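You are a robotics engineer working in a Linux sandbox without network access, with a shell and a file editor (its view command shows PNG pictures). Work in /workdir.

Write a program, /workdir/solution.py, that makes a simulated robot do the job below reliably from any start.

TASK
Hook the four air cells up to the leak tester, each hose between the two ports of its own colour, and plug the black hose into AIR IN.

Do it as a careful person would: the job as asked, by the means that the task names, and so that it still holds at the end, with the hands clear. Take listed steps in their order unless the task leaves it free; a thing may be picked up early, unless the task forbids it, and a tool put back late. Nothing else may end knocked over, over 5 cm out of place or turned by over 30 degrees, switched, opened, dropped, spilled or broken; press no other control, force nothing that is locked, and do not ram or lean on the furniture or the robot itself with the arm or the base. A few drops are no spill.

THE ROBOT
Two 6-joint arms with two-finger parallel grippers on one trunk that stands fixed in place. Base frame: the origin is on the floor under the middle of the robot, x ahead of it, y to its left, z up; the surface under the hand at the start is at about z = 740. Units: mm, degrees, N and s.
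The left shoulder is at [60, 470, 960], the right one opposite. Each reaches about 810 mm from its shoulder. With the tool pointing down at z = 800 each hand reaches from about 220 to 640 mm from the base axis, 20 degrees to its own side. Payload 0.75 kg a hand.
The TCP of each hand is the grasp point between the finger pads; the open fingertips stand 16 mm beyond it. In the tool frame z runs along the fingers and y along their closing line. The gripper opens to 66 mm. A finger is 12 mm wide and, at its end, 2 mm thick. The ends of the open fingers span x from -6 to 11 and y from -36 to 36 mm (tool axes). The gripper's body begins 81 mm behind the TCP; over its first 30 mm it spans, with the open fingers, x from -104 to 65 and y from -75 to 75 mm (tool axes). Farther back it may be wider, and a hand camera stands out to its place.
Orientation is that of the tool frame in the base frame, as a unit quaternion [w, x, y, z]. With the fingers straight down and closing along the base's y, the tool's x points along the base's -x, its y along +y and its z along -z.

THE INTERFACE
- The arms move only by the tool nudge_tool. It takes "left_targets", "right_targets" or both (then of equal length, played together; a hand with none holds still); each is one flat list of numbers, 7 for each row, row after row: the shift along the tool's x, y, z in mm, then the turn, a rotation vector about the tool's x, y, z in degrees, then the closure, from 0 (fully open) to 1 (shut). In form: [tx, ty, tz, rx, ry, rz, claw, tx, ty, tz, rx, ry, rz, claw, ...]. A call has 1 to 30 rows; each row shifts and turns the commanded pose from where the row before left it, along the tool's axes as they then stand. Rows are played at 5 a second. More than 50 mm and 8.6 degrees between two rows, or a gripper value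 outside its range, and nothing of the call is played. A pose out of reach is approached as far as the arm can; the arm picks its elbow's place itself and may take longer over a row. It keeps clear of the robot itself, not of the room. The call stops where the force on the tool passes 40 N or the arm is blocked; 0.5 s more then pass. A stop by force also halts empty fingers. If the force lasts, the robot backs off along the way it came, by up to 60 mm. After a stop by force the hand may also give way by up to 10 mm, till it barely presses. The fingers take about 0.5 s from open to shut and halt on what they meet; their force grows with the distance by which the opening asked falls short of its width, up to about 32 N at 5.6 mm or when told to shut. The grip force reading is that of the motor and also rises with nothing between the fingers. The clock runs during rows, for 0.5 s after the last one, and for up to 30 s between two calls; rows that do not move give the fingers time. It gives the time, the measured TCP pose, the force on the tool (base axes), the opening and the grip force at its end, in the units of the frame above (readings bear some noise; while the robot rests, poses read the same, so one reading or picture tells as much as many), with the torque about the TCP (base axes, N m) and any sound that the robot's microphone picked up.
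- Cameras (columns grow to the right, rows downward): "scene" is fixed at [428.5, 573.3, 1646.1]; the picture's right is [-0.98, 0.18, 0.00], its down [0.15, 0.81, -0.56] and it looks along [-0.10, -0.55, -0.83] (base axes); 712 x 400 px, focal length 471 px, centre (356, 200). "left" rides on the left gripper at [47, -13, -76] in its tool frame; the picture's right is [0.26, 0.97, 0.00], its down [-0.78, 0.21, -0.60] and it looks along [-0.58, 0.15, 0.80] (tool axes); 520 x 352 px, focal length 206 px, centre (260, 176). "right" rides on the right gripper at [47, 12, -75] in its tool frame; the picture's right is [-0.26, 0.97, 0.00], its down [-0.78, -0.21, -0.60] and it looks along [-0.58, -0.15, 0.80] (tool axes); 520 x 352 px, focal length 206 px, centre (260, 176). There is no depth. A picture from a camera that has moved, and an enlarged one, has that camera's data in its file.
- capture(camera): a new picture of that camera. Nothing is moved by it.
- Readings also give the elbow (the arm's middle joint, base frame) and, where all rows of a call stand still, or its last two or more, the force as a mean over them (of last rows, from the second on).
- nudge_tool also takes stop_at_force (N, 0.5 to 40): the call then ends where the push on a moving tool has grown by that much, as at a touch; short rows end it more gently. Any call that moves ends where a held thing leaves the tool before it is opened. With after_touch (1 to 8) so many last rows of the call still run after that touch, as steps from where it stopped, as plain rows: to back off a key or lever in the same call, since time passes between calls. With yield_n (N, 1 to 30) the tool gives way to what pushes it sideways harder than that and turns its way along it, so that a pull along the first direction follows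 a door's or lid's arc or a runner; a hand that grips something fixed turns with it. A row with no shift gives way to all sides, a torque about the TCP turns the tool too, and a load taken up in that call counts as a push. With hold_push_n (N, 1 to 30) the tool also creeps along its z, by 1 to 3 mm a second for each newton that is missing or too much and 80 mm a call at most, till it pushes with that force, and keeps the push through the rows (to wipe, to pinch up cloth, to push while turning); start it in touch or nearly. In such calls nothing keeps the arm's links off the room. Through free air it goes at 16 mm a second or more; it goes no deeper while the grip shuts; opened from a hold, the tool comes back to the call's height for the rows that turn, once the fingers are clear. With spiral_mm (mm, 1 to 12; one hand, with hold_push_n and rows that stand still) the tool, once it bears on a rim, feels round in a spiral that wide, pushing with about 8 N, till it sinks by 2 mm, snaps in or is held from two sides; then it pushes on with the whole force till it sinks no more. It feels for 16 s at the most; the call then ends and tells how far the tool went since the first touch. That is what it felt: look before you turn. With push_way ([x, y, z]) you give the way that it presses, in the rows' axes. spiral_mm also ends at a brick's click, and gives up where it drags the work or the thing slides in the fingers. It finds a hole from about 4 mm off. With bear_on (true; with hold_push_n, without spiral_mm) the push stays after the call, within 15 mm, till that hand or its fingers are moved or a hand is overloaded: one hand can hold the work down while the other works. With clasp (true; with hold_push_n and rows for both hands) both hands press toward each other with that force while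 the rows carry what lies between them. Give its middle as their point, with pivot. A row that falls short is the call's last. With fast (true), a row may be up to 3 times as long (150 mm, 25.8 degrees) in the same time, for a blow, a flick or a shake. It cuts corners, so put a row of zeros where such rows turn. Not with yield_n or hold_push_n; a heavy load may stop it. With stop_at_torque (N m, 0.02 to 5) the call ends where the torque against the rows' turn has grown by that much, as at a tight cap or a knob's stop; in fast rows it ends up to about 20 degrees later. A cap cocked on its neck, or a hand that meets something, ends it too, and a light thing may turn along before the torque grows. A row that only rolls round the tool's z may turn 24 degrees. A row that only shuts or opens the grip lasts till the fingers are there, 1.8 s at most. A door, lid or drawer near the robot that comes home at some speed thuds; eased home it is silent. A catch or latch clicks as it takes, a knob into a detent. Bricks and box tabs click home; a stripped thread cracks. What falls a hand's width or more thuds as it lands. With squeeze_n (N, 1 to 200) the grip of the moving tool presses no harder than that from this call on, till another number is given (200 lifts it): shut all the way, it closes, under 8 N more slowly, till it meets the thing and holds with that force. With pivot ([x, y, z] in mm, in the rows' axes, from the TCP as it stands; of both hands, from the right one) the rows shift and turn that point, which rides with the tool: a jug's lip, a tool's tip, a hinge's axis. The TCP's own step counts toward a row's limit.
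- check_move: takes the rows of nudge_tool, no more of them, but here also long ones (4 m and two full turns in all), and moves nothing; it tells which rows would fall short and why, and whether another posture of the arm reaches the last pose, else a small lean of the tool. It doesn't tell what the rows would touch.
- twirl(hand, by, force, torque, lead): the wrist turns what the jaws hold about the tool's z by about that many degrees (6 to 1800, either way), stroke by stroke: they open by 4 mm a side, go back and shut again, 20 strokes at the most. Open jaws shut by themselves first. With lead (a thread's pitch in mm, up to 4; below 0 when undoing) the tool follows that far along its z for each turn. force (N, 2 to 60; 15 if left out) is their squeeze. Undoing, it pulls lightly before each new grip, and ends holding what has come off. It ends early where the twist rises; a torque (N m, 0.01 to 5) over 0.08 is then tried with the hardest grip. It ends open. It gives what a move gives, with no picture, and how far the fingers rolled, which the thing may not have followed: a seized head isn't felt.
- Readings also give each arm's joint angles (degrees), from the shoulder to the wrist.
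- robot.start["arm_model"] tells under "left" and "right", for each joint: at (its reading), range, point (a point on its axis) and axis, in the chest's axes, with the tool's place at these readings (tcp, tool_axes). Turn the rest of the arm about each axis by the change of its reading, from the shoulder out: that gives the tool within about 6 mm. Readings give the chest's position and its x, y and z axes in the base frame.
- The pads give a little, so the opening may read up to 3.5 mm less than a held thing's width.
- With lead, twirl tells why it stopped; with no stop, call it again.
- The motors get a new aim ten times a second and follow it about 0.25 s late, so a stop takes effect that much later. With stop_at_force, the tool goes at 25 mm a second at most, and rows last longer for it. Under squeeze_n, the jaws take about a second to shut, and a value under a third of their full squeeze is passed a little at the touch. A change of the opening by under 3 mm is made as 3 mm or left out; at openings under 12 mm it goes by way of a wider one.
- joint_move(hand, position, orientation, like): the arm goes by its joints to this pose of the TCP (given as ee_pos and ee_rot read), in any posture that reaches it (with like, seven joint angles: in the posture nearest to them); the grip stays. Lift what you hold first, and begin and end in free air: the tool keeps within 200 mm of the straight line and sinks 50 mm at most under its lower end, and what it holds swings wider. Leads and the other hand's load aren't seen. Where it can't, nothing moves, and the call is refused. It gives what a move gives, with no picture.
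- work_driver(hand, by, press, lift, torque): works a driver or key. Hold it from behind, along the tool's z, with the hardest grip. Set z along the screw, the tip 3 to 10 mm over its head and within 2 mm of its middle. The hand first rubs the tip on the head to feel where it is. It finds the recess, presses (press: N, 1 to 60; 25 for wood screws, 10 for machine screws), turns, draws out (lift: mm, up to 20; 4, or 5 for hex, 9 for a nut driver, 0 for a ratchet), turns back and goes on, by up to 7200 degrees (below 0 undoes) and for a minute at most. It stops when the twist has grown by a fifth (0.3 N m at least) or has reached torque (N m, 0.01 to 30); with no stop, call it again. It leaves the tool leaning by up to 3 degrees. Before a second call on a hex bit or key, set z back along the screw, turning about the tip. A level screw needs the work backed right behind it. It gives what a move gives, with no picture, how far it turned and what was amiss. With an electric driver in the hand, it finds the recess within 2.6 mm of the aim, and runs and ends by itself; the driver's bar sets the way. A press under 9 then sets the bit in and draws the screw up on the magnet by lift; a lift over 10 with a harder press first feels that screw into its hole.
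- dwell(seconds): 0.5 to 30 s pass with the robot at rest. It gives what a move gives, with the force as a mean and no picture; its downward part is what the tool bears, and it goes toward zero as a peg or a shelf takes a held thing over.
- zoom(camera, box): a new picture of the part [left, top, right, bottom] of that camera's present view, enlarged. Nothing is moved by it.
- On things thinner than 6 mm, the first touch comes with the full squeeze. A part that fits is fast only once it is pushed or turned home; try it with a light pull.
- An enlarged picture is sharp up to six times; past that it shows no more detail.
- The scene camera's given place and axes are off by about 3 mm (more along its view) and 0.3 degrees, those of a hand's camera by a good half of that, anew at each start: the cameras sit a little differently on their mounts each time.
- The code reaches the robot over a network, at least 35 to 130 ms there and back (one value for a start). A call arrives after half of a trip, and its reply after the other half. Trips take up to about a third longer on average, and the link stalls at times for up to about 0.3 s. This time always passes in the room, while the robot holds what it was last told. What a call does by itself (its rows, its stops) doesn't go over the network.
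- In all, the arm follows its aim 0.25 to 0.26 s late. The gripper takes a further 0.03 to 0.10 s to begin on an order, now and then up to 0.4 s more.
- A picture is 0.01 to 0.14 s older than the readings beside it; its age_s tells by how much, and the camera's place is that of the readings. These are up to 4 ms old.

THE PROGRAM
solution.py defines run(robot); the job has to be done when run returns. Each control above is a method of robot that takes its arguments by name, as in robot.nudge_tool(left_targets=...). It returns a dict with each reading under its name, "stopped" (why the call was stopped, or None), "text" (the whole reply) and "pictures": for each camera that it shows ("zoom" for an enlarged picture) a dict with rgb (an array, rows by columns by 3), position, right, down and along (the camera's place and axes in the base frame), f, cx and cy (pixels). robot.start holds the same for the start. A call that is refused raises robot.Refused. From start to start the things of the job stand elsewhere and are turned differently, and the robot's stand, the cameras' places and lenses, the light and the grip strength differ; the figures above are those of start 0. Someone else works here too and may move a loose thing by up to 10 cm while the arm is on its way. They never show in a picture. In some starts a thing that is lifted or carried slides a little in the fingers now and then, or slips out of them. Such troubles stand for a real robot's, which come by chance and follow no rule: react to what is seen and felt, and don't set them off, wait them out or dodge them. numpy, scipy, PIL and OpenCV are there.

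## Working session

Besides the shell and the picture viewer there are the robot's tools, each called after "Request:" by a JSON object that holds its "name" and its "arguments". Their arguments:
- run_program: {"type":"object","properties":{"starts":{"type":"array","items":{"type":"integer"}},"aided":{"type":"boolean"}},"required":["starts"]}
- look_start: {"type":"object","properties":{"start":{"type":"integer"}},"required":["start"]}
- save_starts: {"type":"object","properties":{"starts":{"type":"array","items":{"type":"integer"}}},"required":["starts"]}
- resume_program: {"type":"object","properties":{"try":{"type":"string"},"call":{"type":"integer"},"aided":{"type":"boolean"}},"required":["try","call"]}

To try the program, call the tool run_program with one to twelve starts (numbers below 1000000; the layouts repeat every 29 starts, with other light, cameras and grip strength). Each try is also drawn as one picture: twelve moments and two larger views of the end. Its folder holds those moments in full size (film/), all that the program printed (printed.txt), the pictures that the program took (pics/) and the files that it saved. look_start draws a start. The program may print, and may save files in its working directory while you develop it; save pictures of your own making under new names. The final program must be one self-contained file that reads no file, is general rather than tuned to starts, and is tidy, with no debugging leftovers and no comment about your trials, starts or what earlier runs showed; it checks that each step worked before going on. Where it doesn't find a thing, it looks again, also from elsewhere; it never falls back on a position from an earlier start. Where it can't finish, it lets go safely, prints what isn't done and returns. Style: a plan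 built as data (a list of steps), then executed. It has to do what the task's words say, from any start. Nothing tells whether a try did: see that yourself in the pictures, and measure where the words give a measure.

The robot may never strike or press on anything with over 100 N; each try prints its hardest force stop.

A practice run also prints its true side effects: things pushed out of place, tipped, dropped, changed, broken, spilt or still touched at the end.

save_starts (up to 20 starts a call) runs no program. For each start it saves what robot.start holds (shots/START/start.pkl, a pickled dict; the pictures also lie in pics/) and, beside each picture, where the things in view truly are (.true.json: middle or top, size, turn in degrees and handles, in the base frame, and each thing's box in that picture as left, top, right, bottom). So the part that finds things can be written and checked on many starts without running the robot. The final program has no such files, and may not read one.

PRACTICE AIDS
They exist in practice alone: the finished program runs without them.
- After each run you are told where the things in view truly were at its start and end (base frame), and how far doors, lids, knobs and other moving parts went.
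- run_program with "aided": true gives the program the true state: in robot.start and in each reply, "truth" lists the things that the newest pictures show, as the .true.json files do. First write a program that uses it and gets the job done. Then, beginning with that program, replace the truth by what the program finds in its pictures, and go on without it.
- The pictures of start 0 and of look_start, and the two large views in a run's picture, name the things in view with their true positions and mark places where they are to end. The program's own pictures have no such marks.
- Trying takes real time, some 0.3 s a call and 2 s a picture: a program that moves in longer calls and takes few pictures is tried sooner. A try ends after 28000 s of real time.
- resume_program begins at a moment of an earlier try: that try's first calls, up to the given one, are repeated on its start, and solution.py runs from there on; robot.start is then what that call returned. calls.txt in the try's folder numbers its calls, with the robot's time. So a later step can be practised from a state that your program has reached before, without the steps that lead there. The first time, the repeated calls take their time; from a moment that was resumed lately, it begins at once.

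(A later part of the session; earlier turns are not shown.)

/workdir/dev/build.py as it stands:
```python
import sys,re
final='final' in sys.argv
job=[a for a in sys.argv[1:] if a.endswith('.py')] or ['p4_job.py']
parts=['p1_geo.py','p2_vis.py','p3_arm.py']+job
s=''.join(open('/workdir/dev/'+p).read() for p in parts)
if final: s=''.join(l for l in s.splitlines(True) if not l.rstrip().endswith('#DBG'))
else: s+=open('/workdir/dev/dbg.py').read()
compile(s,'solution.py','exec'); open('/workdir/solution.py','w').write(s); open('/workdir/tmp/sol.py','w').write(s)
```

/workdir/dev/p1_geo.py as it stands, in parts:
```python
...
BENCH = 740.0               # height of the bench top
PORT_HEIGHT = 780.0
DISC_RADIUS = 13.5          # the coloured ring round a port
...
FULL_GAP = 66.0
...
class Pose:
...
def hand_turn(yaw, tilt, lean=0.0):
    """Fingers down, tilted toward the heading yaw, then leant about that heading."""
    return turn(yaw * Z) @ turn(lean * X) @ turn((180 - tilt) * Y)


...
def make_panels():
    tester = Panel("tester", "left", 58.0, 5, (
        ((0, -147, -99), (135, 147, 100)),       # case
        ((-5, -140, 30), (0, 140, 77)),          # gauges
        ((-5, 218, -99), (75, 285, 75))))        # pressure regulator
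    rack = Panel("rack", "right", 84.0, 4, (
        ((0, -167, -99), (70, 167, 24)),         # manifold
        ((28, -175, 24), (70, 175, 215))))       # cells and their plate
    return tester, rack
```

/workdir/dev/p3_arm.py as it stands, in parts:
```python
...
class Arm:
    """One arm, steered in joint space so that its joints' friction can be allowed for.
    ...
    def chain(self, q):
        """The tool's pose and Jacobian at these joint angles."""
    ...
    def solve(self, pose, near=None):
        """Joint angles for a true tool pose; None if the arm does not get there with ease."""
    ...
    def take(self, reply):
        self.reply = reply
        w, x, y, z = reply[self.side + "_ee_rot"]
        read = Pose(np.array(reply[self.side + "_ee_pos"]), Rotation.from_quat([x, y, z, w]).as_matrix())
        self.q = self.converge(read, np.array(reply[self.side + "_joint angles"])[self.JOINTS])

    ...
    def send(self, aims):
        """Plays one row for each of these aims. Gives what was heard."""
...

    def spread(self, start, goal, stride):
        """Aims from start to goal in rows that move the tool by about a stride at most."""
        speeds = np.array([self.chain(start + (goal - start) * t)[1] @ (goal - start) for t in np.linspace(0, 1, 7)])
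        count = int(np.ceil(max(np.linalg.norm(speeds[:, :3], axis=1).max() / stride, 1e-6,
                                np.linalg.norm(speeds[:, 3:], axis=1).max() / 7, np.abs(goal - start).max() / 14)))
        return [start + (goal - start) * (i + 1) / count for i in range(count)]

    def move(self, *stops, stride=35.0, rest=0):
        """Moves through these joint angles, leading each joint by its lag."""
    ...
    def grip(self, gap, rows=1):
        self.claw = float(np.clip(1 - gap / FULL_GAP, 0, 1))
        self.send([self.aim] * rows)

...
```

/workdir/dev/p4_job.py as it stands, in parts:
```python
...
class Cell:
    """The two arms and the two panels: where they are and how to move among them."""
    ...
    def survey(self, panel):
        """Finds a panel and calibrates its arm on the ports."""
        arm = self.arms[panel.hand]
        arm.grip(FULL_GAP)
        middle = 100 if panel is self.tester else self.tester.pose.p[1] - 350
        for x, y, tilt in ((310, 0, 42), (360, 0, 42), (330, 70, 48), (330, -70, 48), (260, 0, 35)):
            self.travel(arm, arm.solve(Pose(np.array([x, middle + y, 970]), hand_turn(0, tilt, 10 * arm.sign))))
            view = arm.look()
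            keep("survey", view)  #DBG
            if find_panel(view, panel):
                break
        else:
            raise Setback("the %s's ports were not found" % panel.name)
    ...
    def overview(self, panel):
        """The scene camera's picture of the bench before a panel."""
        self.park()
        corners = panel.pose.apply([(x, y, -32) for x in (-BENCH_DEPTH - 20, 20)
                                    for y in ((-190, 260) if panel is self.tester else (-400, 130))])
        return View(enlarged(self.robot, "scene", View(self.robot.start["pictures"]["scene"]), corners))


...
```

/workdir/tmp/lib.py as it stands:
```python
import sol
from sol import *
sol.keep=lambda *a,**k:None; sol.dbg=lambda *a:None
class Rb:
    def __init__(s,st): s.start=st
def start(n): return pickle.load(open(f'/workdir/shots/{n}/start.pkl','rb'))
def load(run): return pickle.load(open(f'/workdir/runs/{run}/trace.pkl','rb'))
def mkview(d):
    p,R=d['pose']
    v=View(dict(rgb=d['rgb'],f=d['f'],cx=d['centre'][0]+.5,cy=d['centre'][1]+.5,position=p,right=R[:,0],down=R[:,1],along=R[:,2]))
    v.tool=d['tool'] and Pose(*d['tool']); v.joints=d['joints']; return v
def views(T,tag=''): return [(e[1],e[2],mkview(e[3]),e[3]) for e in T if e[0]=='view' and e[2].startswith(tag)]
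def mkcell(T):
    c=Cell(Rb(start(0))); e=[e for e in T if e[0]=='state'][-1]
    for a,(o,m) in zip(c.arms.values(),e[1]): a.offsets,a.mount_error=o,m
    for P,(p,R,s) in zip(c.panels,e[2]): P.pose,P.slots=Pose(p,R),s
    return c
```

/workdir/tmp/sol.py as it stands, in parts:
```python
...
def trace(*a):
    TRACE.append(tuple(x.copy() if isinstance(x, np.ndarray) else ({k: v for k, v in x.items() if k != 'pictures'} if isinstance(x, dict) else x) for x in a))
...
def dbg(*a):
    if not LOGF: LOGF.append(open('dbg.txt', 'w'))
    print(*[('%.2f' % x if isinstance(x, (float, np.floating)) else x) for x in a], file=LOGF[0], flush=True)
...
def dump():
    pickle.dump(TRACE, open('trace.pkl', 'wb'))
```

View /workdir/tmp/a.png

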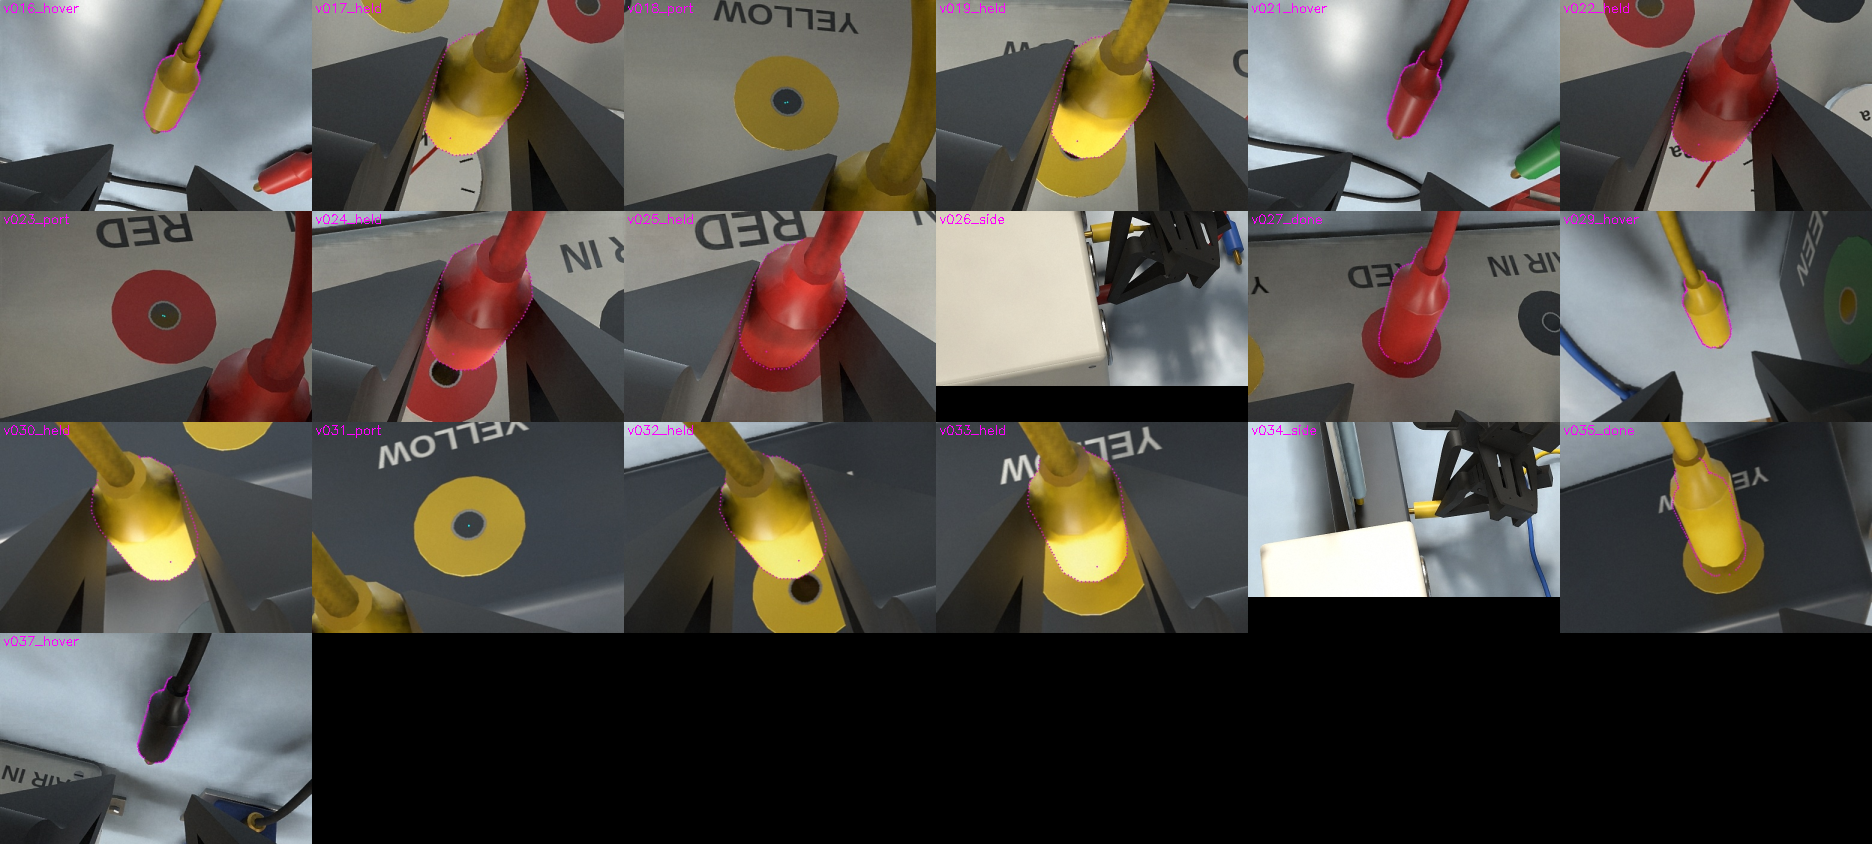

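```bash
cd /workdir && grep -v -e pic -e '^cal' runs/010_start25/dbg.txt | sed 's/stopped in row.*measured one//' | cut -c1-260 | grep -v -e '^align' -e '^stops' ; python3 - <<'E'
import pickle,numpy as np
np.set_printoptions(suppress=True, linewidth=200, precision=2)
T=pickle.load(open('/workdir/runs/010_start20/trace.pkl','rb'))
S=[e for e in T if e[0]=='send']
k=[i for i,e in enumerate(S) if e[5]['stopped']][0]
for e in S[k-7:k+1]: print(e[2],e[3]-e[4],e[5]['left_force'],e[5]['left_torque'],e[5]['time'])
print(S[k][5]['text'][:200]); print(S[k][5].keys())
E
```

```text
===== tester yellow 0
SETBACK the left arm stopped: 
===== tester red 1
hover [294.78 277.28 743.8 ] 88.77 was [306.27 280.17 748.  ] 86.93 err [1.96 3.63 4.5 ]
hover [294.56 278.34 743.69] 88.73 was [294.78 277.28 743.8 ] 88.77 err [0.92 3.53 2.46]
above [1.5  0.95 2.26]
down [ 0.77  1.49 -0.3 ] [-6.5, 8.7, 5.5]
shut [ 1.06  1.09 -0.71] 14.40 [ 0.3   1.1  14.95]
roll 12
held 0.96 [ 1.9   1.29 13.45] yaw -0.02 tilt 38.78 gap 14.40
port [ 2.11  0.36 -0.63]
held 0.78 [ 1.92  1.26 13.32] yaw -0.03 tilt 38.79 gap 14.40
RAW {'hold_push_n': 25, 'push_way': [-0.7781545073554639, -0.00023509796199469693, 0.6280728519935592]} |  | .0001, 0.0, 1.0]]
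 [-0.9, -2.2, 1.6] 82.70
tip [ 0.2  -2.85  3.18]
held 0.74 [ 3.27  1.19 12.17] yaw 0.01 tilt 37.87 gap 14.40
open [ 0.94 -3.01  3.43]
===== rack yellow 2
hover [ 423.13 -366.7   743.8 ] -88.72 was [ 423.84 -351.83  747.99] -88.55 err [-0.04 -0.7  -0.63]
hover [ 422.87 -367.08  744.14] -88.72 was [ 423.13 -366.7   743.8 ] -88.72 err [-1.09 -0.64 -4.23]
above [ 0.46 -0.23 -0.75]
down [2.09 1.44 2.2 ] [-15.1, -8.2, 14.6]
shut [2.57 1.37 1.9 ] 14.40 [ 0.14 -2.8  17.9 ]
roll 0
held 0.95 [ 0.94  0.19 18.14] yaw -1.50 tilt 39.86 gap 14.40
port [-0.32 -0.08 -0.26]
held 0.82 [ 0.86  0.27 18.03] yaw -1.19 tilt 39.20 gap 14.40
RAW {'hold_push_n': 25, 'push_way': [-0.7764371618952772, -0.020121648833244053, 0.6298733625707937], 'spiral_mm': 4} |  | 0]]
 [-5.6, -8.0, 0.7] 119.30
tip [10.29  0.45  0.27]
held 0.66 [ 1.39  0.24 17.44] yaw -1.47 tilt 37.47 gap 14.40
open [ 9.51  0.32 -0.35]
===== tester black 0
hover [412.28 333.7  742.14] -0.44 was [422.29 335.49 748.01] -2.06 err [ 2.18 -0.58  0.48]
hover [413.04 334.04 742.22] -0.42 was [412.28 333.7  742.14] -0.44 err [ 4.96 -1.47  3.92]
above [ 1.81 -0.34 -0.33]
down [ 3.59 -0.84 -0.34] [-6.3, 4.1, 9.9]
shut [ 4.11 -0.78 -1.06] 14.40 [ 2.63  0.75 14.66]
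roll 24
held 0.81 [ 3.57  1.33 12.78] yaw -0.61 tilt 40.78 gap 14.40
port [3.29 0.79 0.19]
held 0.58 [ 3.58  1.31 12.74] yaw -0.69 tilt 40.62 gap 14.40
push -12 [ 1.47 -0.09  0.13] [-12.5, 8.6, 7.4] False
push -8 [ 4.81 -0.25 -0.1 ] [-14.1, 9.2, 8.4] False
push -4 [ 6.41 -0.19 -0.34] [-21.9, 10.9, 11.5] False
push 0 [ 7.45  0.02 -1.07] [-27.0, 11.0, 14.9] False
SETBACK the left arm stopped: 
2 [-0.06 -1.31 -0.1  -0.34 -0.29  0.11] [-1.2, 0.8, -4.6] [-0.06, 0.11, 0.02] 63.5
2 [ 0.17 -1.06 -0.11 -0.66 -0.02  0.47] [-2.1, 2.6, -4.5] [-0.17, 0.08, -0.11] 64.4
1 [-0.19  0.63 -0.37 -0.19 -0.18 -0.23] [-7.2, 7.0, 5.5] [0.19, -0.13, 0.18] 65.2
1 [-0.44  0.74 -0.64  0.09 -0.25 -0.49] [-10.1, 7.7, 6.2] [0.29, -0.21, 0.13] 66.0
1 [-0.66  0.7  -0.73 -0.5  -0.34 -0.32] [-14.5, 9.7, 6.9] [0.25, -0.15, 0.13] 66.8
1 [-0.88  0.69 -1.07 -1.02 -0.29 -0.35] [-24.2, 15.8, 11.4] [-0.05, -0.08, -0.02] 67.6
1 [-1.22  0.5  -1.22 -1.33 -0.49 -0.83] [-28.7, 17.0, 12.9] [-0.08, -0.02, 0.05] 68.4
1 [-1.67  0.66 -1.55 -1.85 -0.9  -0.99] [-1.2, 0.3, 2.3] [-0.17, 0.12, -0.05] 69.4
time: 69.4
left_ee_pos: [431.7, 196.2, 790.8]
left_ee_rot: [0.332, 0.034, 0.938, 0.092]
left_force: [-1.2, 0.3, 2.3]
left_torque: [-0.17, 0.12, -0.05]
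left_finger_gap: 14.6
left_gripper_force: 33.2
le
dict_keys(['stopped', 'text', 'time', 'left_ee_pos', 'left_ee_rot', 'left_force', 'left_torque', 'left_finger_gap', 'left_gripper_force', 'left_joint angles', 'left_elbow', 'right_ee_pos', 'right_ee_rot', 'right_force', 'right_torque', 'right_finger_gap', 'right_gripper_force', 'right_joint angles', 'right_elbow', "left joints allow a turn about the tool's z of", 'chest position', 'chest axes', 'stops so far', 'stopped in row 1 (left hand)'])
```

```bash
cd /workdir && cat > tmp/t7.py <<'E'
from lib import *
sys=__import__('sys')
for run in sys.argv[1:]:
  T=load(run); c=mkcell(T)
  for side in ('left','right'):
    a=c.arms[side]; L=[];U=[];big=[]
    for e in T:
        if e[0]=='send' and e[1]==side and not e[5]['stopped']:
            J=a.chain(e[4])[1]; r=e[5]
            tau=-(np.degrees(J[:3]).T@np.array(r[side+'_force'])/1000+J[3:].T@np.array(r[side+'_torque']))
            L.append(e[3]-e[4]);U.append(tau)
    L,U=np.array(L),np.array(U); ok=np.abs(L).max(1)<3;L,U=L[ok],U[ok]
    print(run,side,len(L))
    for j in range(6):
        A=np.c_[L[:,j],np.ones(len(L))]; k=np.linalg.lstsq(A,U[:,j],rcond=None)[0]
        print('  J',j,'K Nm/deg %.3f off %.2f res %.2f sd %.2f'%(*k,np.std(A@k-U[:,j]),U[:,j].std()), 'lag range',np.percentile(L[:,j],[0,10,50,90,100]))
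E
cd tmp; python3 t7.py 010_start20 010_start25
```

```text
010_start20 left 45
  J 0 K Nm/deg 0.855 off 0.17 res 0.78 sd 0.82 lag range [-1.22 -0.41 -0.    0.23  0.32]
  J 1 K Nm/deg 1.192 off -0.29 res 1.08 sd 1.50 lag range [-1.85 -1.33  0.19  1.    1.42]
  J 2 K Nm/deg 4.483 off -0.60 res 2.10 sd 2.94 lag range [-1.22 -0.74 -0.06  0.44  0.63]
  J 3 K Nm/deg 0.781 off -0.26 res 0.52 sd 0.65 lag range [-1.33 -0.63  0.01  0.66  1.34]
  J 4 K Nm/deg 2.569 off -0.35 res 1.48 sd 1.64 lag range [-0.57 -0.36 -0.1   0.32  0.66]
  J 5 K Nm/deg 0.011 off -0.02 res 0.05 sd 0.05 lag range [-1.34 -0.56 -0.    0.46  0.88]
010_start20 right 23
  J 0 K Nm/deg 1.439 off -0.00 res 1.18 sd 1.33 lag range [-1.23 -0.89 -0.02  0.1   0.13]
  J 1 K Nm/deg 1.564 off 0.59 res 1.24 sd 1.98 lag range [-2.16 -1.43 -0.01  0.91  1.31]
  J 2 K Nm/deg 4.387 off -0.46 res 3.03 sd 3.39 lag range [-0.62 -0.37  0.02  0.5   0.64]
  J 3 K Nm/deg 0.615 off 0.10 res 0.47 sd 0.62 lag range [-2.06 -1.17 -0.49  0.3   1.11]
  J 4 K Nm/deg 3.928 off 0.22 res 1.65 sd 2.42 lag range [-1.2  -0.69 -0.05  0.41  0.64]
  J 5 K Nm/deg 0.221 off -0.06 res 0.08 sd 0.15 lag range [-1.53 -1.03  0.17  0.4   0.95]
010_start25 left 45
  J 0 K Nm/deg 0.242 off 0.03 res 0.99 sd 1.00 lag range [-0.77 -0.31  0.11  0.48  0.88]
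  J 1 K Nm/deg 0.906 off -0.73 res 1.16 sd 1.43 lag range [-1.25 -0.82  0.44  1.57  1.84]
  J 2 K Nm/deg 5.137 off 1.22 res 1.85 sd 3.29 lag range [-1.26 -1.11 -0.62  0.28  0.67]
  J 3 K Nm/deg 0.338 off -0.37 res 0.68 sd 0.70 lag range [-0.66 -0.3   0.29  0.77  1.08]
  J 4 K Nm/deg 0.584 off -0.47 res 1.72 sd 1.73 lag range [-0.54 -0.37  0.12  0.45  1.28]
  J 5 K Nm/deg 0.012 off -0.01 res 0.05 sd 0.05 lag range [-0.63 -0.46  0.06  0.72  1.34]
010_start25 right 24
  J 0 K Nm/deg -0.219 off 0.30 res 1.42 sd 1.42 lag range [-0.74 -0.12  0.06  0.27  0.35]
  J 1 K Nm/deg 0.791 off -0.14 res 0.90 sd 1.19 lag range [-1.79 -1.63  0.25  0.85  1.17]
  J 2 K Nm/deg 4.057 off 0.05 res 2.47 sd 3.25 lag range [-1.07 -0.89  0.1   0.43  0.63]
  J 3 K Nm/deg 0.096 off -0.12 res 0.55 sd 0.56 lag range [-1.11 -0.65  0.07  0.73  0.88]
  J 4 K Nm/deg 2.940 off -0.47 res 2.20 sd 2.43 lag range [-0.48 -0.32  0.06  0.52  0.87]
  J 5 K Nm/deg 0.074 off -0.02 res 0.08 sd 0.09 lag range [-0.97 -0.89 -0.25  0.39  0.91]
```

```bash
cd /workdir
python3 - <<'E'
p='/workdir/dev/p1_geo.py'; s=open(p).read()
s=s.replace("PORT_HEIGHT = 780.0","PORT_HEIGHT = 785.0").replace("147, 100))","147, 95))").replace("((-5, -140, 30), (0, 140, 77))","((-5, -140, 25), (0, 140, 72))").replace("(75, 285, 75)","(75, 285, 70)").replace("(70, 167, 24)","(70, 167, 20)").replace("((28, -175, 24), (70, 175, 215))","((28, -175, 20), (70, 175, 210))")
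open(p,'w').write(s)
p='/workdir/dev/p3_arm.py'; s=open(p).read()
s=s.replace('''    def spread(''','''    def jump(self, q):
        """Goes to these joint angles by the robot's own path, which also makes the aim known."""
        pose = self.chain(q)[0]
        x, y, z, w = Rotation.from_matrix(pose.R).as_quat().tolist()
        self.take(self.robot.joint_move(hand=self.side, position=pose.p.tolist(), orientation=[w, x, y, z],
                                        like=np.insert(q, 2, 0).tolist()))
        self.aim = q.copy()

    def spread(''')
open(p,'w').write(s)
p='/workdir/dev/p4_job.py'; s=open(p).read()
s=s.replace("        arm.grip(FULL_GAP)\n        middle","        arm.jump(arm.q)\n        middle").replace("(x, y, -32)","(x, y, -37)")
open(p,'w').write(s)
E
cat > dev/x2.py <<'E'


def run(robot):
    try:
        rng = np.random.default_rng(1)
        cell = Cell(robot)
        arm = cell.arms["left"]
        arm.jump(arm.q)
        dbg(arm.aim - arm.q, arm.reply["text"][-200:])
        for p, hand in (([330, 120, 900], hand_turn(0, 40, 0)), ([300, 260, 900], hand_turn(0, 40, 24))):
            q = arm.solve(Pose(np.array(p, float), hand))
            arm.move(q)
            trace("mark", "free")
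            for i in range(40):
                arm.send([q + rng.uniform(-1, 1, 6) * [.6, 1.8, 1, 1, 1, 1]] * (1 if i % 2 else 3))
        arm.grip(0)
        q = arm.solve(Pose(np.array([300, 130, 790.]), hand_turn(0, 10, 0)))
        arm.move(q)
        trace("mark", "press")
        for z in (775, 765, 760, 757, 754, 751, 748, 745, 742, 745, 748):
            q = arm.solve(Pose(np.array([300, 130, z * 1.]), hand_turn(0, 10, 0)))
            arm.send([q] * 2)
        trace("mark", "pressed")
        for i in range(30):
            arm.send([q + rng.uniform(-1, 1, 6) * [.4, .4, .4, .6, .6, .6]] * 2)
        arm.move(arm.solve(Pose(np.array([300, 130, 850.]), hand_turn(0, 10, 0))))
    except Setback as e:
        dbg(e)
    finally:
        dump()
E
python3 dev/build.py p4_job.py x2.py
```

```text
(no output)
```

Request:
{"name": "run_program", "arguments": {"starts": [14]}}

```text
start 14: the program ran to its end; ended at 94 s after 93 calls; force stops 1, the hardest at 42 N; side effects: none; picture: runs/011_start14/film.png
truly, at the start (base frame, mm): green hose middle [441.0, -164.0, 743.0]; green hose plug middle [466.0, 153.0, 748.0], turned -1.0 degrees; green hose plug middle [413.0, -482.0, 748.0], turned -9.0 degrees; red hose middle [366.0, -33.0, 743.0]; red hose plug middle [339.0, 284.0, 748.0], turned 18.0 degrees; red hose plug middle [390.0, -351.0, 748.0], turned -4.0 degrees; blue hose middle [475.0, -70.0, 746.0]; blue hose plug middle [529.0, 234.0, 748.0], turned -177.0 degrees; blue hose plug middle [450.0, -378.0, 748.0], turned 178.0 degrees; yellow hose middle [479.0, -97.0, 743.0]; yellow hose plug middle [493.0, 219.0, 748.0], turned -13.0 degrees; yellow hose plug middle [478.0, -415.0, 748.0], turned -6.0 degrees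; black hose middle [444.0, 358.0, 746.0]; black hose plug middle [522.0, 305.0, 748.0], turned 43.0 degrees
truly, at the end (base frame, mm): green hose middle [441.0, -164.0, 743.0]; green hose plug middle [466.0, 153.0, 748.0], turned -1.0 degrees; green hose plug middle [413.0, -482.0, 748.0], turned -9.0 degrees; red hose middle [366.0, -33.0, 743.0]; red hose plug middle [339.0, 284.0, 748.0], turned 18.0 degrees; red hose plug middle [390.0, -351.0, 748.0], turned -4.0 degrees; blue hose middle [475.0, -70.0, 746.0]; blue hose plug middle [529.0, 234.0, 748.0], turned -177.0 degrees; blue hose plug middle [450.0, -378.0, 748.0], turned 178.0 degrees; yellow hose middle [479.0, -97.0, 743.0]; yellow hose plug middle [493.0, 219.0, 748.0], turned -13.0 degrees; yellow hose plug middle [478.0, -415.0, 748.0], turned -6.0 degrees; black hose middle [444.0, 358.0, 746.0]; black hose plug middle [522.0, 305.0, 748.0], turned 43.0 degrees
```

```bash
cd /workdir && cut -c1-200 runs/011_start14/dbg.txt | head -3; cat > tmp/t8.py <<'E'
from lib import *
T=load('011_start14'); a=Arm(Rb(start(14)),'left')
G=[];
for e in T:
    if e[0]=='mark': G.append([])
    elif e[0]=='send' and G: G[-1].append(e)
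for g in G[:2]:
    g=g[:40]
    L=np.array([e[3]-e[4] for e in g]); W=np.array([e[5]['left_force']+e[5]['left_torque'] for e in g]); Q=np.array([e[4] for e in g])
    dq=np.diff(Q,axis=0,prepend=Q[:1])
    for j in range(6):
        up,dn=dq[:,j]>.1,dq[:,j]<-.1
        print('J',j,' '.join('%s %.2f+-%.2f'%(n,L[m,j].mean(),L[m,j].std()) for n,m in (('up1',up&(np.arange(40)%2==1)),('up3',up&(np.arange(40)%2==0)),('dn1',dn&(np.arange(40)%2==1)),('dn3',dn&(np.arange(40)%2==0)))))
    A=np.c_[L,np.ones(len(L))]; k=np.linalg.lstsq(A,W,rcond=None)[0]
    print('A',k.T,'res',(A@k-W).std(0),'sd',W.std(0),sep='\n')
    J=a.chain(Q.mean(0))[1]; Jm=np.vstack([np.degrees(J[:3])/1000,J[3:]])
    print('J^T A',-Jm.T@k[:6].T,sep='\n')
for e in G[2]: print(a.chain(e[3])[0].p[2].round(1),a.chain(e[4])[0].p,e[3]-e[4],e[5]['left_force'],e[5]['left_torque'])
E
cd tmp; python3 t8.py
```

```text
[-0.03 -0.09 -0.09 -0.06  0.06 -0.04] 0.0
right_joint angles: [60.4, 17.5, 0.0, 59.3, 0.0, 104.0, 60.4]
right_elbow: [133.1, -341.9, 1228.0]
J 0 up1 0.18+-0.05 up3 0.14+-0.08 dn1 -0.22+-0.13 dn3 -0.19+-0.06
J 1 up1 -0.23+-0.11 up3 -0.17+-0.16 dn1 -2.16+-0.11 dn3 -1.80+-0.61
J 2 up1 0.11+-0.12 up3 -0.02+-0.06 dn1 -0.62+-0.11 dn3 -0.47+-0.24
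J 3 up1 0.04+-0.20 up3 0.01+-0.11 dn1 -0.29+-0.10 dn3 -0.21+-0.15
J 4 up1 0.23+-0.23 up3 0.16+-0.11 dn1 -0.04+-0.19 dn3 -0.14+-0.25
J 5 up1 0.08+-0.14 up3 -0.02+-0.14 dn1 -0.14+-0.21 dn3 -0.10+-0.12
A
[[  4.01  -2.21   5.75   1.21   2.79   0.86  -0.32]
 [ -0.64   5.02 -13.91  -3.48  -6.07  -2.08   0.83]
 [  0.88   4.46   2.96   0.62  -1.1    0.22   4.98]
 [  0.18   0.01  -0.12   0.28  -0.53   0.21   0.03]
 [ -0.11  -0.01   0.02  -0.33   0.18  -0.02  -0.05]
 [  0.11  -0.01  -0.1   -0.19  -0.42   0.01  -0.05]]
res
[0.71 2.21 0.66 0.13 0.07 0.11]
sd
[3.04 6.78 3.99 0.19 0.1  0.16]
J^T A
[[ 1.34  0.57 -1.82 -0.7  -1.07 -0.25]
 [ 0.4   1.5   2.41  0.39  0.43  0.07]
 [ 0.84 -0.62  6.06  1.29  2.39  0.64]
 [ 0.63  0.02  1.41  0.75  0.39  0.26]
 [-0.26 -1.05  2.59  0.45  1.83  0.21]
 [ 0.02  0.02  0.    0.31 -0.01  0.12]]
J 0 up1 0.25+-0.03 up3 0.17+-0.11 dn1 -0.15+-0.09 dn3 -0.09+-0.11
J 1 up1 -0.05+-0.12 up3 -0.19+-0.09 dn1 -1.78+-0.03 dn3 -1.59+-0.28
J 2 up1 0.17+-0.09 up3 0.05+-0.12 dn1 -0.45+-0.12 dn3 -0.59+-0.10
J 3 up1 0.06+-0.21 up3 -0.03+-0.16 dn1 -0.33+-0.14 dn3 -0.30+-0.17
J 4 up1 0.33+-0.18 up3 0.31+-0.12 dn1 -0.07+-0.18 dn3 -0.00+-0.22
J 5 up1 -0.01+-0.29 up3 -0.01+-0.24 dn1 -0.18+-0.23 dn3 -0.12+-0.26
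A
[[  4.62  -1.91   5.78   1.93   0.9    0.21  -0.37]
 [ -1.71   4.32 -13.07  -0.35  -2.54   1.42   1.3 ]
 [  2.06   6.12   3.41  -0.43  -2.12  -1.76   4.72]
 [  0.31   0.03  -0.08   0.06  -0.63  -0.04   0.08]
 [ -0.06  -0.01  -0.02  -0.25   0.26  -0.06  -0.08]
 [  0.23   0.04  -0.08  -0.44  -0.38  -0.33  -0.03]]
res
[0.96 1.96 0.63 0.1  0.05 0.11]
sd
[2.88 6.16 3.96 0.18 0.09 0.2 ]
J^T A
[[ 0.79  0.67 -1.99 -0.12 -0.8   0.05]
 [ 0.53  1.4   1.99 -0.02  0.06 -0.52]
 [ 1.33 -0.53  5.86  0.33  1.03 -0.72]
 [ 0.87  0.08  1.89  0.74  0.    0.05]
 [-0.31 -1.35  2.08  0.2   1.41  0.1 ]
 [ 0.02 -0.01 -0.    0.27 -0.04  0.19]]
775.0 [299.  130.8 772.8] [-0.07 -0.26 -0.09  0.05  0.07 -0.14] [-1.9, 2.2, 3.6] [-0.18, -0.13, -0.05]
765.0 [298.2 131.5 762.9] [-0.05 -0.2  -0.15 -0.26 -0.1   0.26] [-1.2, -0.1, 5.2] [0.19, 0.14, 0.12]
760.0 [298.3 131.8 757.7] [-0.04 -0.25 -0.11 -0.19 -0.2   0.22] [-0.6, 0.1, 5.3] [0.24, 0.13, 0.08]
757.0 [298.3 132.  755.6] [-0.03 -0.1  -0.15 -0.24 -0.3   0.29] [-2.1, 2.6, 10.3] [0.25, 0.16, 0.09]
754.0 [298.4 132.  755.6] [-0.01  0.33 -0.15 -0.4  -0.72  0.49] [-4.9, 4.4, 16.8] [0.41, 0.3, 0.07]
751.0 [298.5 132.  755.6] [-0.    0.77 -0.16 -0.56 -1.13  0.7 ] [-6.3, 6.9, 24.5] [0.52, 0.38, 0.12]
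748.0 [298.6 132.  755.5] [-0.04  1.2  -0.22 -0.52 -1.47  0.57] [-8.7, 9.2, 29.9] [0.62, 0.42, 0.09]
745.0 [298.5 133.4 755.9] [-0.04  1.74 -0.31 -0.5  -2.22  0.66] [-0.5, 1.4, 1.5] [0.27, 0.07, 0.08]
```

```bash
cd /workdir && cat > tmp/t9.py <<'E'
from lib import *
T=load('011_start14'); a=Arm(Rb(start(14)),'left')
G=[];
for e in T:
    if e[0]=='mark': G.append([])
    elif e[0]=='send' and G: G[-1].append(e)
sets=[G[0][:40],G[1][:40],G[2][:7]]
def data(g):
    Qr=np.array([np.array(e[5]['left_joint angles'])[a.JOINTS] for e in g]); Q=np.array([e[4] for e in g])
    off=(Q-Qr).mean(0)
    return np.array([e[3] for e in g])-(Qr+off), np.array([e[5]['left_force']+e[5]['left_torque'] for e in g]), Q,(Q-Qr)
D=[data(g) for g in sets]
print('q from pose minus read',D[0][3].mean(0),D[0][3].std(0),D[1][3].mean(0))
def M(q,hyp):
    J=a.chain(q)[1]; Jm=np.vstack([np.degrees(J[:3])/1000,J[3:]])
    if hyp=='pinv': return -np.linalg.pinv(Jm[:3].T)
    if hyp=='exact': return -np.linalg.inv(Jm.T)[:3]
    if hyp=='3': return -np.c_[np.linalg.inv(Jm[:3,:3].T),np.zeros((3,3))]
    S=np.diag([1,1,1,hyp[0],hyp[0],hyp[0]]); Js=S@Jm
    return -(np.linalg.solve(Js@Js.T+hyp[1]**2*np.eye(6),Js))[:3]
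for hyp in ('pinv','exact','3',(1,.05),(1,.1),(.1,.03),(.1,.1),(.3,.05),(.03,.03)):
  for use in ([0,1],[0,1,2]):
    rows=[];y=[]
    for i in use:
        L,W,Q,_=D[i]
        for l,w,q in zip(L,W,Q):
            o=np.zeros((3,9)); o[:,3*i:3*i+3]=np.eye(3)
            rows.append(np.c_[M(q,hyp)*l,o]); y.append(w[:3])
    A=np.vstack(rows); y=np.concatenate(y); k=np.linalg.lstsq(A,y,rcond=None)[0]
    print(hyp,use,'K',k[:6],'res %.2f'%np.std(A@k-y))
L,W,Q,_=D[0]; A=np.c_[L,np.ones(40)]; k=np.linalg.lstsq(A,W,rcond=None)[0]; print(k.T,(A@k-W).std(0))
E
cd tmp; python3 t9.py
```

```text
q from pose minus read [ 0.05  0.01 -0.02  0.02  0.06  0.03] [0.04 0.05 0.06 0.09 0.06 0.09] [ 0.07  0.01 -0.    0.04  0.04  0.05]
pinv [0, 1] K [  1.     2.15   6.23   0.75   2.23 -30.02] res 2.23
pinv [0, 1, 2] K [   0.98    2.24    6.24    0.66    2.91 -601.74] res 2.27
exact [0, 1] K [ 1.2   2.12  3.78  0.31 -0.   -0.27] res 1.61
exact [0, 1, 2] K [ 1.    2.24  3.78  0.22  0.78 -0.17] res 1.87
3 [0, 1] K [ 0.98  1.66  3.73 -0.    0.    0.  ] res 2.40
3 [0, 1, 2] K [ 1.    1.78  3.73  0.   -0.    0.  ] res 2.58
(1, 0.05) [0, 1] K [ 1.25  2.23  4.06  0.36  0.01 -0.27] res 1.61
(1, 0.05) [0, 1, 2] K [ 1.04  2.35  4.06  0.27  0.85 -0.17] res 1.86
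(1, 0.1) [0, 1] K [ 1.41  2.55  4.87  0.5   0.06 -0.27] res 1.61
(1, 0.1) [0, 1, 2] K [ 1.16  2.69  4.87  0.39  1.05 -0.15] res 1.85
(0.1, 0.03) [0, 1] K [ 1.22  2.22  4.35  0.6   0.27 -0.3 ] res 1.60
(0.1, 0.03) [0, 1, 2] K [ 0.99  2.34  4.35  0.44  1.19 -0.2 ] res 1.83
(0.1, 0.1) [0, 1] K [ 1.17  2.64  6.58  0.87  2.27 -0.3 ] res 1.79
(0.1, 0.1) [0, 1, 2] K [ 1.02  2.74  6.58  0.82  3.52 -0.1 ] res 1.87
(0.3, 0.05) [0, 1] K [ 1.26  2.25  4.21  0.45  0.08 -0.28] res 1.61
(0.3, 0.05) [0, 1, 2] K [ 1.04  2.37  4.21  0.34  0.95 -0.18] res 1.85
(0.03, 0.03) [0, 1] K [ 1.03  2.27  5.76  0.75  1.96 -0.29] res 1.82
(0.03, 0.03) [0, 1, 2] K [ 0.89  2.37  5.75  0.68  3.03 -0.09] res 1.90
[[  4.03  -2.26   5.31   0.45   2.48   0.35  -0.62]
 [ -0.83   5.06 -13.1   -2.29  -5.23  -2.35   1.14]
 [  0.64   4.46   3.02   0.45  -1.5    0.43   5.  ]
 [  0.2    0.01  -0.13   0.3   -0.51   0.25   0.04]
 [ -0.11  -0.02   0.02  -0.35   0.16  -0.09  -0.06]
 [  0.13  -0.01  -0.11  -0.22  -0.41  -0.    -0.05]] [0.78 2.27 0.61 0.13 0.07 0.11]
```

```bash
cd /workdir && cat > tmp/t10.py <<'E'
from lib import *
for run in ('010_start20','010_start25','011_start14'):
    T=load(run); a=Arm(Rb(start(int(run.split('start')[1]))),'left')
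    S=[e for e in T if e[0]=='send' and e[1]=='left']
    k=[i for i,e in enumerate(S) if e[5]['stopped']][-1 if '25' in run else 0]
    print(run); q0=S[k-5][4]
    for e in S[k-5:k]:
        J=a.chain(e[4])[1]; r=e[5]; F=np.array(r['left_force'])
        print(' L',e[3]-e[4],'JtF',-np.degrees(J[:3]).T@F/1000,'JtT',-J[3:].T@np.array(r['left_torque']),'dq',e[4]-q0)
E
cd tmp; python3 t10.py
```

```text
010_start20
 L [-0.19  0.63 -0.37 -0.19 -0.18 -0.23] JtF [ 0.59  0.8  -2.59 -0.61 -1.35 -0.  ] JtT [ 0.18 -0.07 -0.07 -0.01 -0.29 -0.03] dq [0. 0. 0. 0. 0. 0.]
 L [-0.44  0.74 -0.64  0.09 -0.25 -0.49] JtF [ 0.06  0.73 -3.33 -0.86 -1.42 -0.  ] JtT [ 0.13 -0.1  -0.1   0.1  -0.37  0.06] dq [-0.22  0.17 -0.34  0.27 -0.06 -0.38]
 L [-0.66  0.7  -0.73 -0.5  -0.34 -0.32] JtF [-0.39  0.32 -4.86 -1.3  -1.68 -0.  ] JtT [ 0.13 -0.1  -0.1   0.06 -0.31  0.04] dq [-0.46  0.5  -0.87  1.01 -0.1  -1.21]
 L [-0.88  0.69 -1.07 -1.02 -0.29 -0.35] JtF [-0.77  0.5  -8.04 -2.16 -2.74 -0.  ] JtT [-0.02  0.09  0.09  0.03  0.02 -0.03] dq [-0.69  0.8  -1.17  1.25 -0.27 -1.84]
 L [-1.22  0.5  -1.22 -1.33 -0.49 -0.83] JtF [-1.55  0.48 -9.19 -2.53 -2.94 -0.  ] JtT [ 0.05  0.07  0.07 -0.06  0.03 -0.09] dq [-0.79  1.28 -1.66  1.73 -0.2  -2.03]
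010_start25
 L [ 0.21 -0.84 -0.17  0.93  0.24 -0.23] JtF [-0.94 -1.56  1.56  0.36  1.49  0.  ] JtT [-0.06  0.03  0.03 -0.04  0.18 -0.01] dq [0. 0. 0. 0. 0. 0.]
 L [-0.06  0.97 -0.85  0.72 -0.21 -0.23] JtF [ 0.72  0.45 -4.45 -1.32 -1.92 -0.  ] JtT [ 0.08 -0.04 -0.04  0.07 -0.27  0.02] dq [-0.47  0.19 -0.59  0.2  -0.14 -0.77]
 L [-0.12  0.99 -0.83  0.42 -0.21 -0.02] JtF [ 0.66  0.61 -4.84 -1.44 -2.11 -0.  ] JtT [ 0.11 -0.04 -0.04  0.1  -0.37  0.02] dq [-0.88  0.44 -1.24  0.48 -0.29 -1.55]
 L [-0.37  1.1  -0.94 -0.31 -0.37 -0.01] JtF [-0.23  0.76 -6.84 -2.15 -2.59 -0.  ] JtT [ 0.05  0.02  0.02  0.07 -0.19 -0.01] dq [-1.1   0.6  -1.77  1.14 -0.26 -2.14]
 L [-0.67  1.18 -1.24 -0.66 -0.54 -0.04] JtF [-1.18  1.51 -7.6  -2.47 -2.87 -0.  ] JtT [ 0.05 -0.01 -0.01  0.1  -0.24  0.02] dq [-1.25  0.8  -2.11  1.5  -0.24 -2.69]
011_start14
 L [-0.04 -0.25 -0.11 -0.19 -0.2   0.22] JtF [-0.18  2.11  0.93  0.04 -0.01 -0.  ] JtT [ 0.08 -0.27 -0.27 -0.05 -0.28 -0.04] dq [0. 0. 0. 0. 0. 0.]
 L [-0.03 -0.1  -0.15 -0.24 -0.3   0.29] JtF [-0.09  3.57  0.69  0.06 -0.53 -0.  ] JtT [ 0.09 -0.3  -0.3  -0.07 -0.3  -0.05] dq [-0.01  0.29  0.03 -0.11 -0.31  0.12]
 L [-0.01  0.33 -0.15 -0.4  -0.72  0.49] JtF [-0.61  5.64  0.75 -0.05 -0.99 -0.  ] JtT [ 0.07 -0.51 -0.51 -0.08 -0.49  0.  ] dq [-0.03  0.29  0.02 -0.11 -0.31  0.11]
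 L [-0.    0.77 -0.16 -0.56 -1.13  0.7 ] JtF [-0.49  8.23  1.1   0.04 -1.48 -0.  ] JtT [ 0.12 -0.64 -0.64 -0.13 -0.63 -0.03] dq [-0.04  0.3   0.01 -0.1  -0.3   0.09]
 L [-0.04  1.2  -0.22 -0.52 -1.47  0.57] JtF [-0.75  9.81  0.83 -0.03 -2.01 -0.  ] JtT [ 0.09 -0.75 -0.75 -0.1  -0.73  0.02] dq [-0.    0.31  0.04 -0.31 -0.36  0.42]
```

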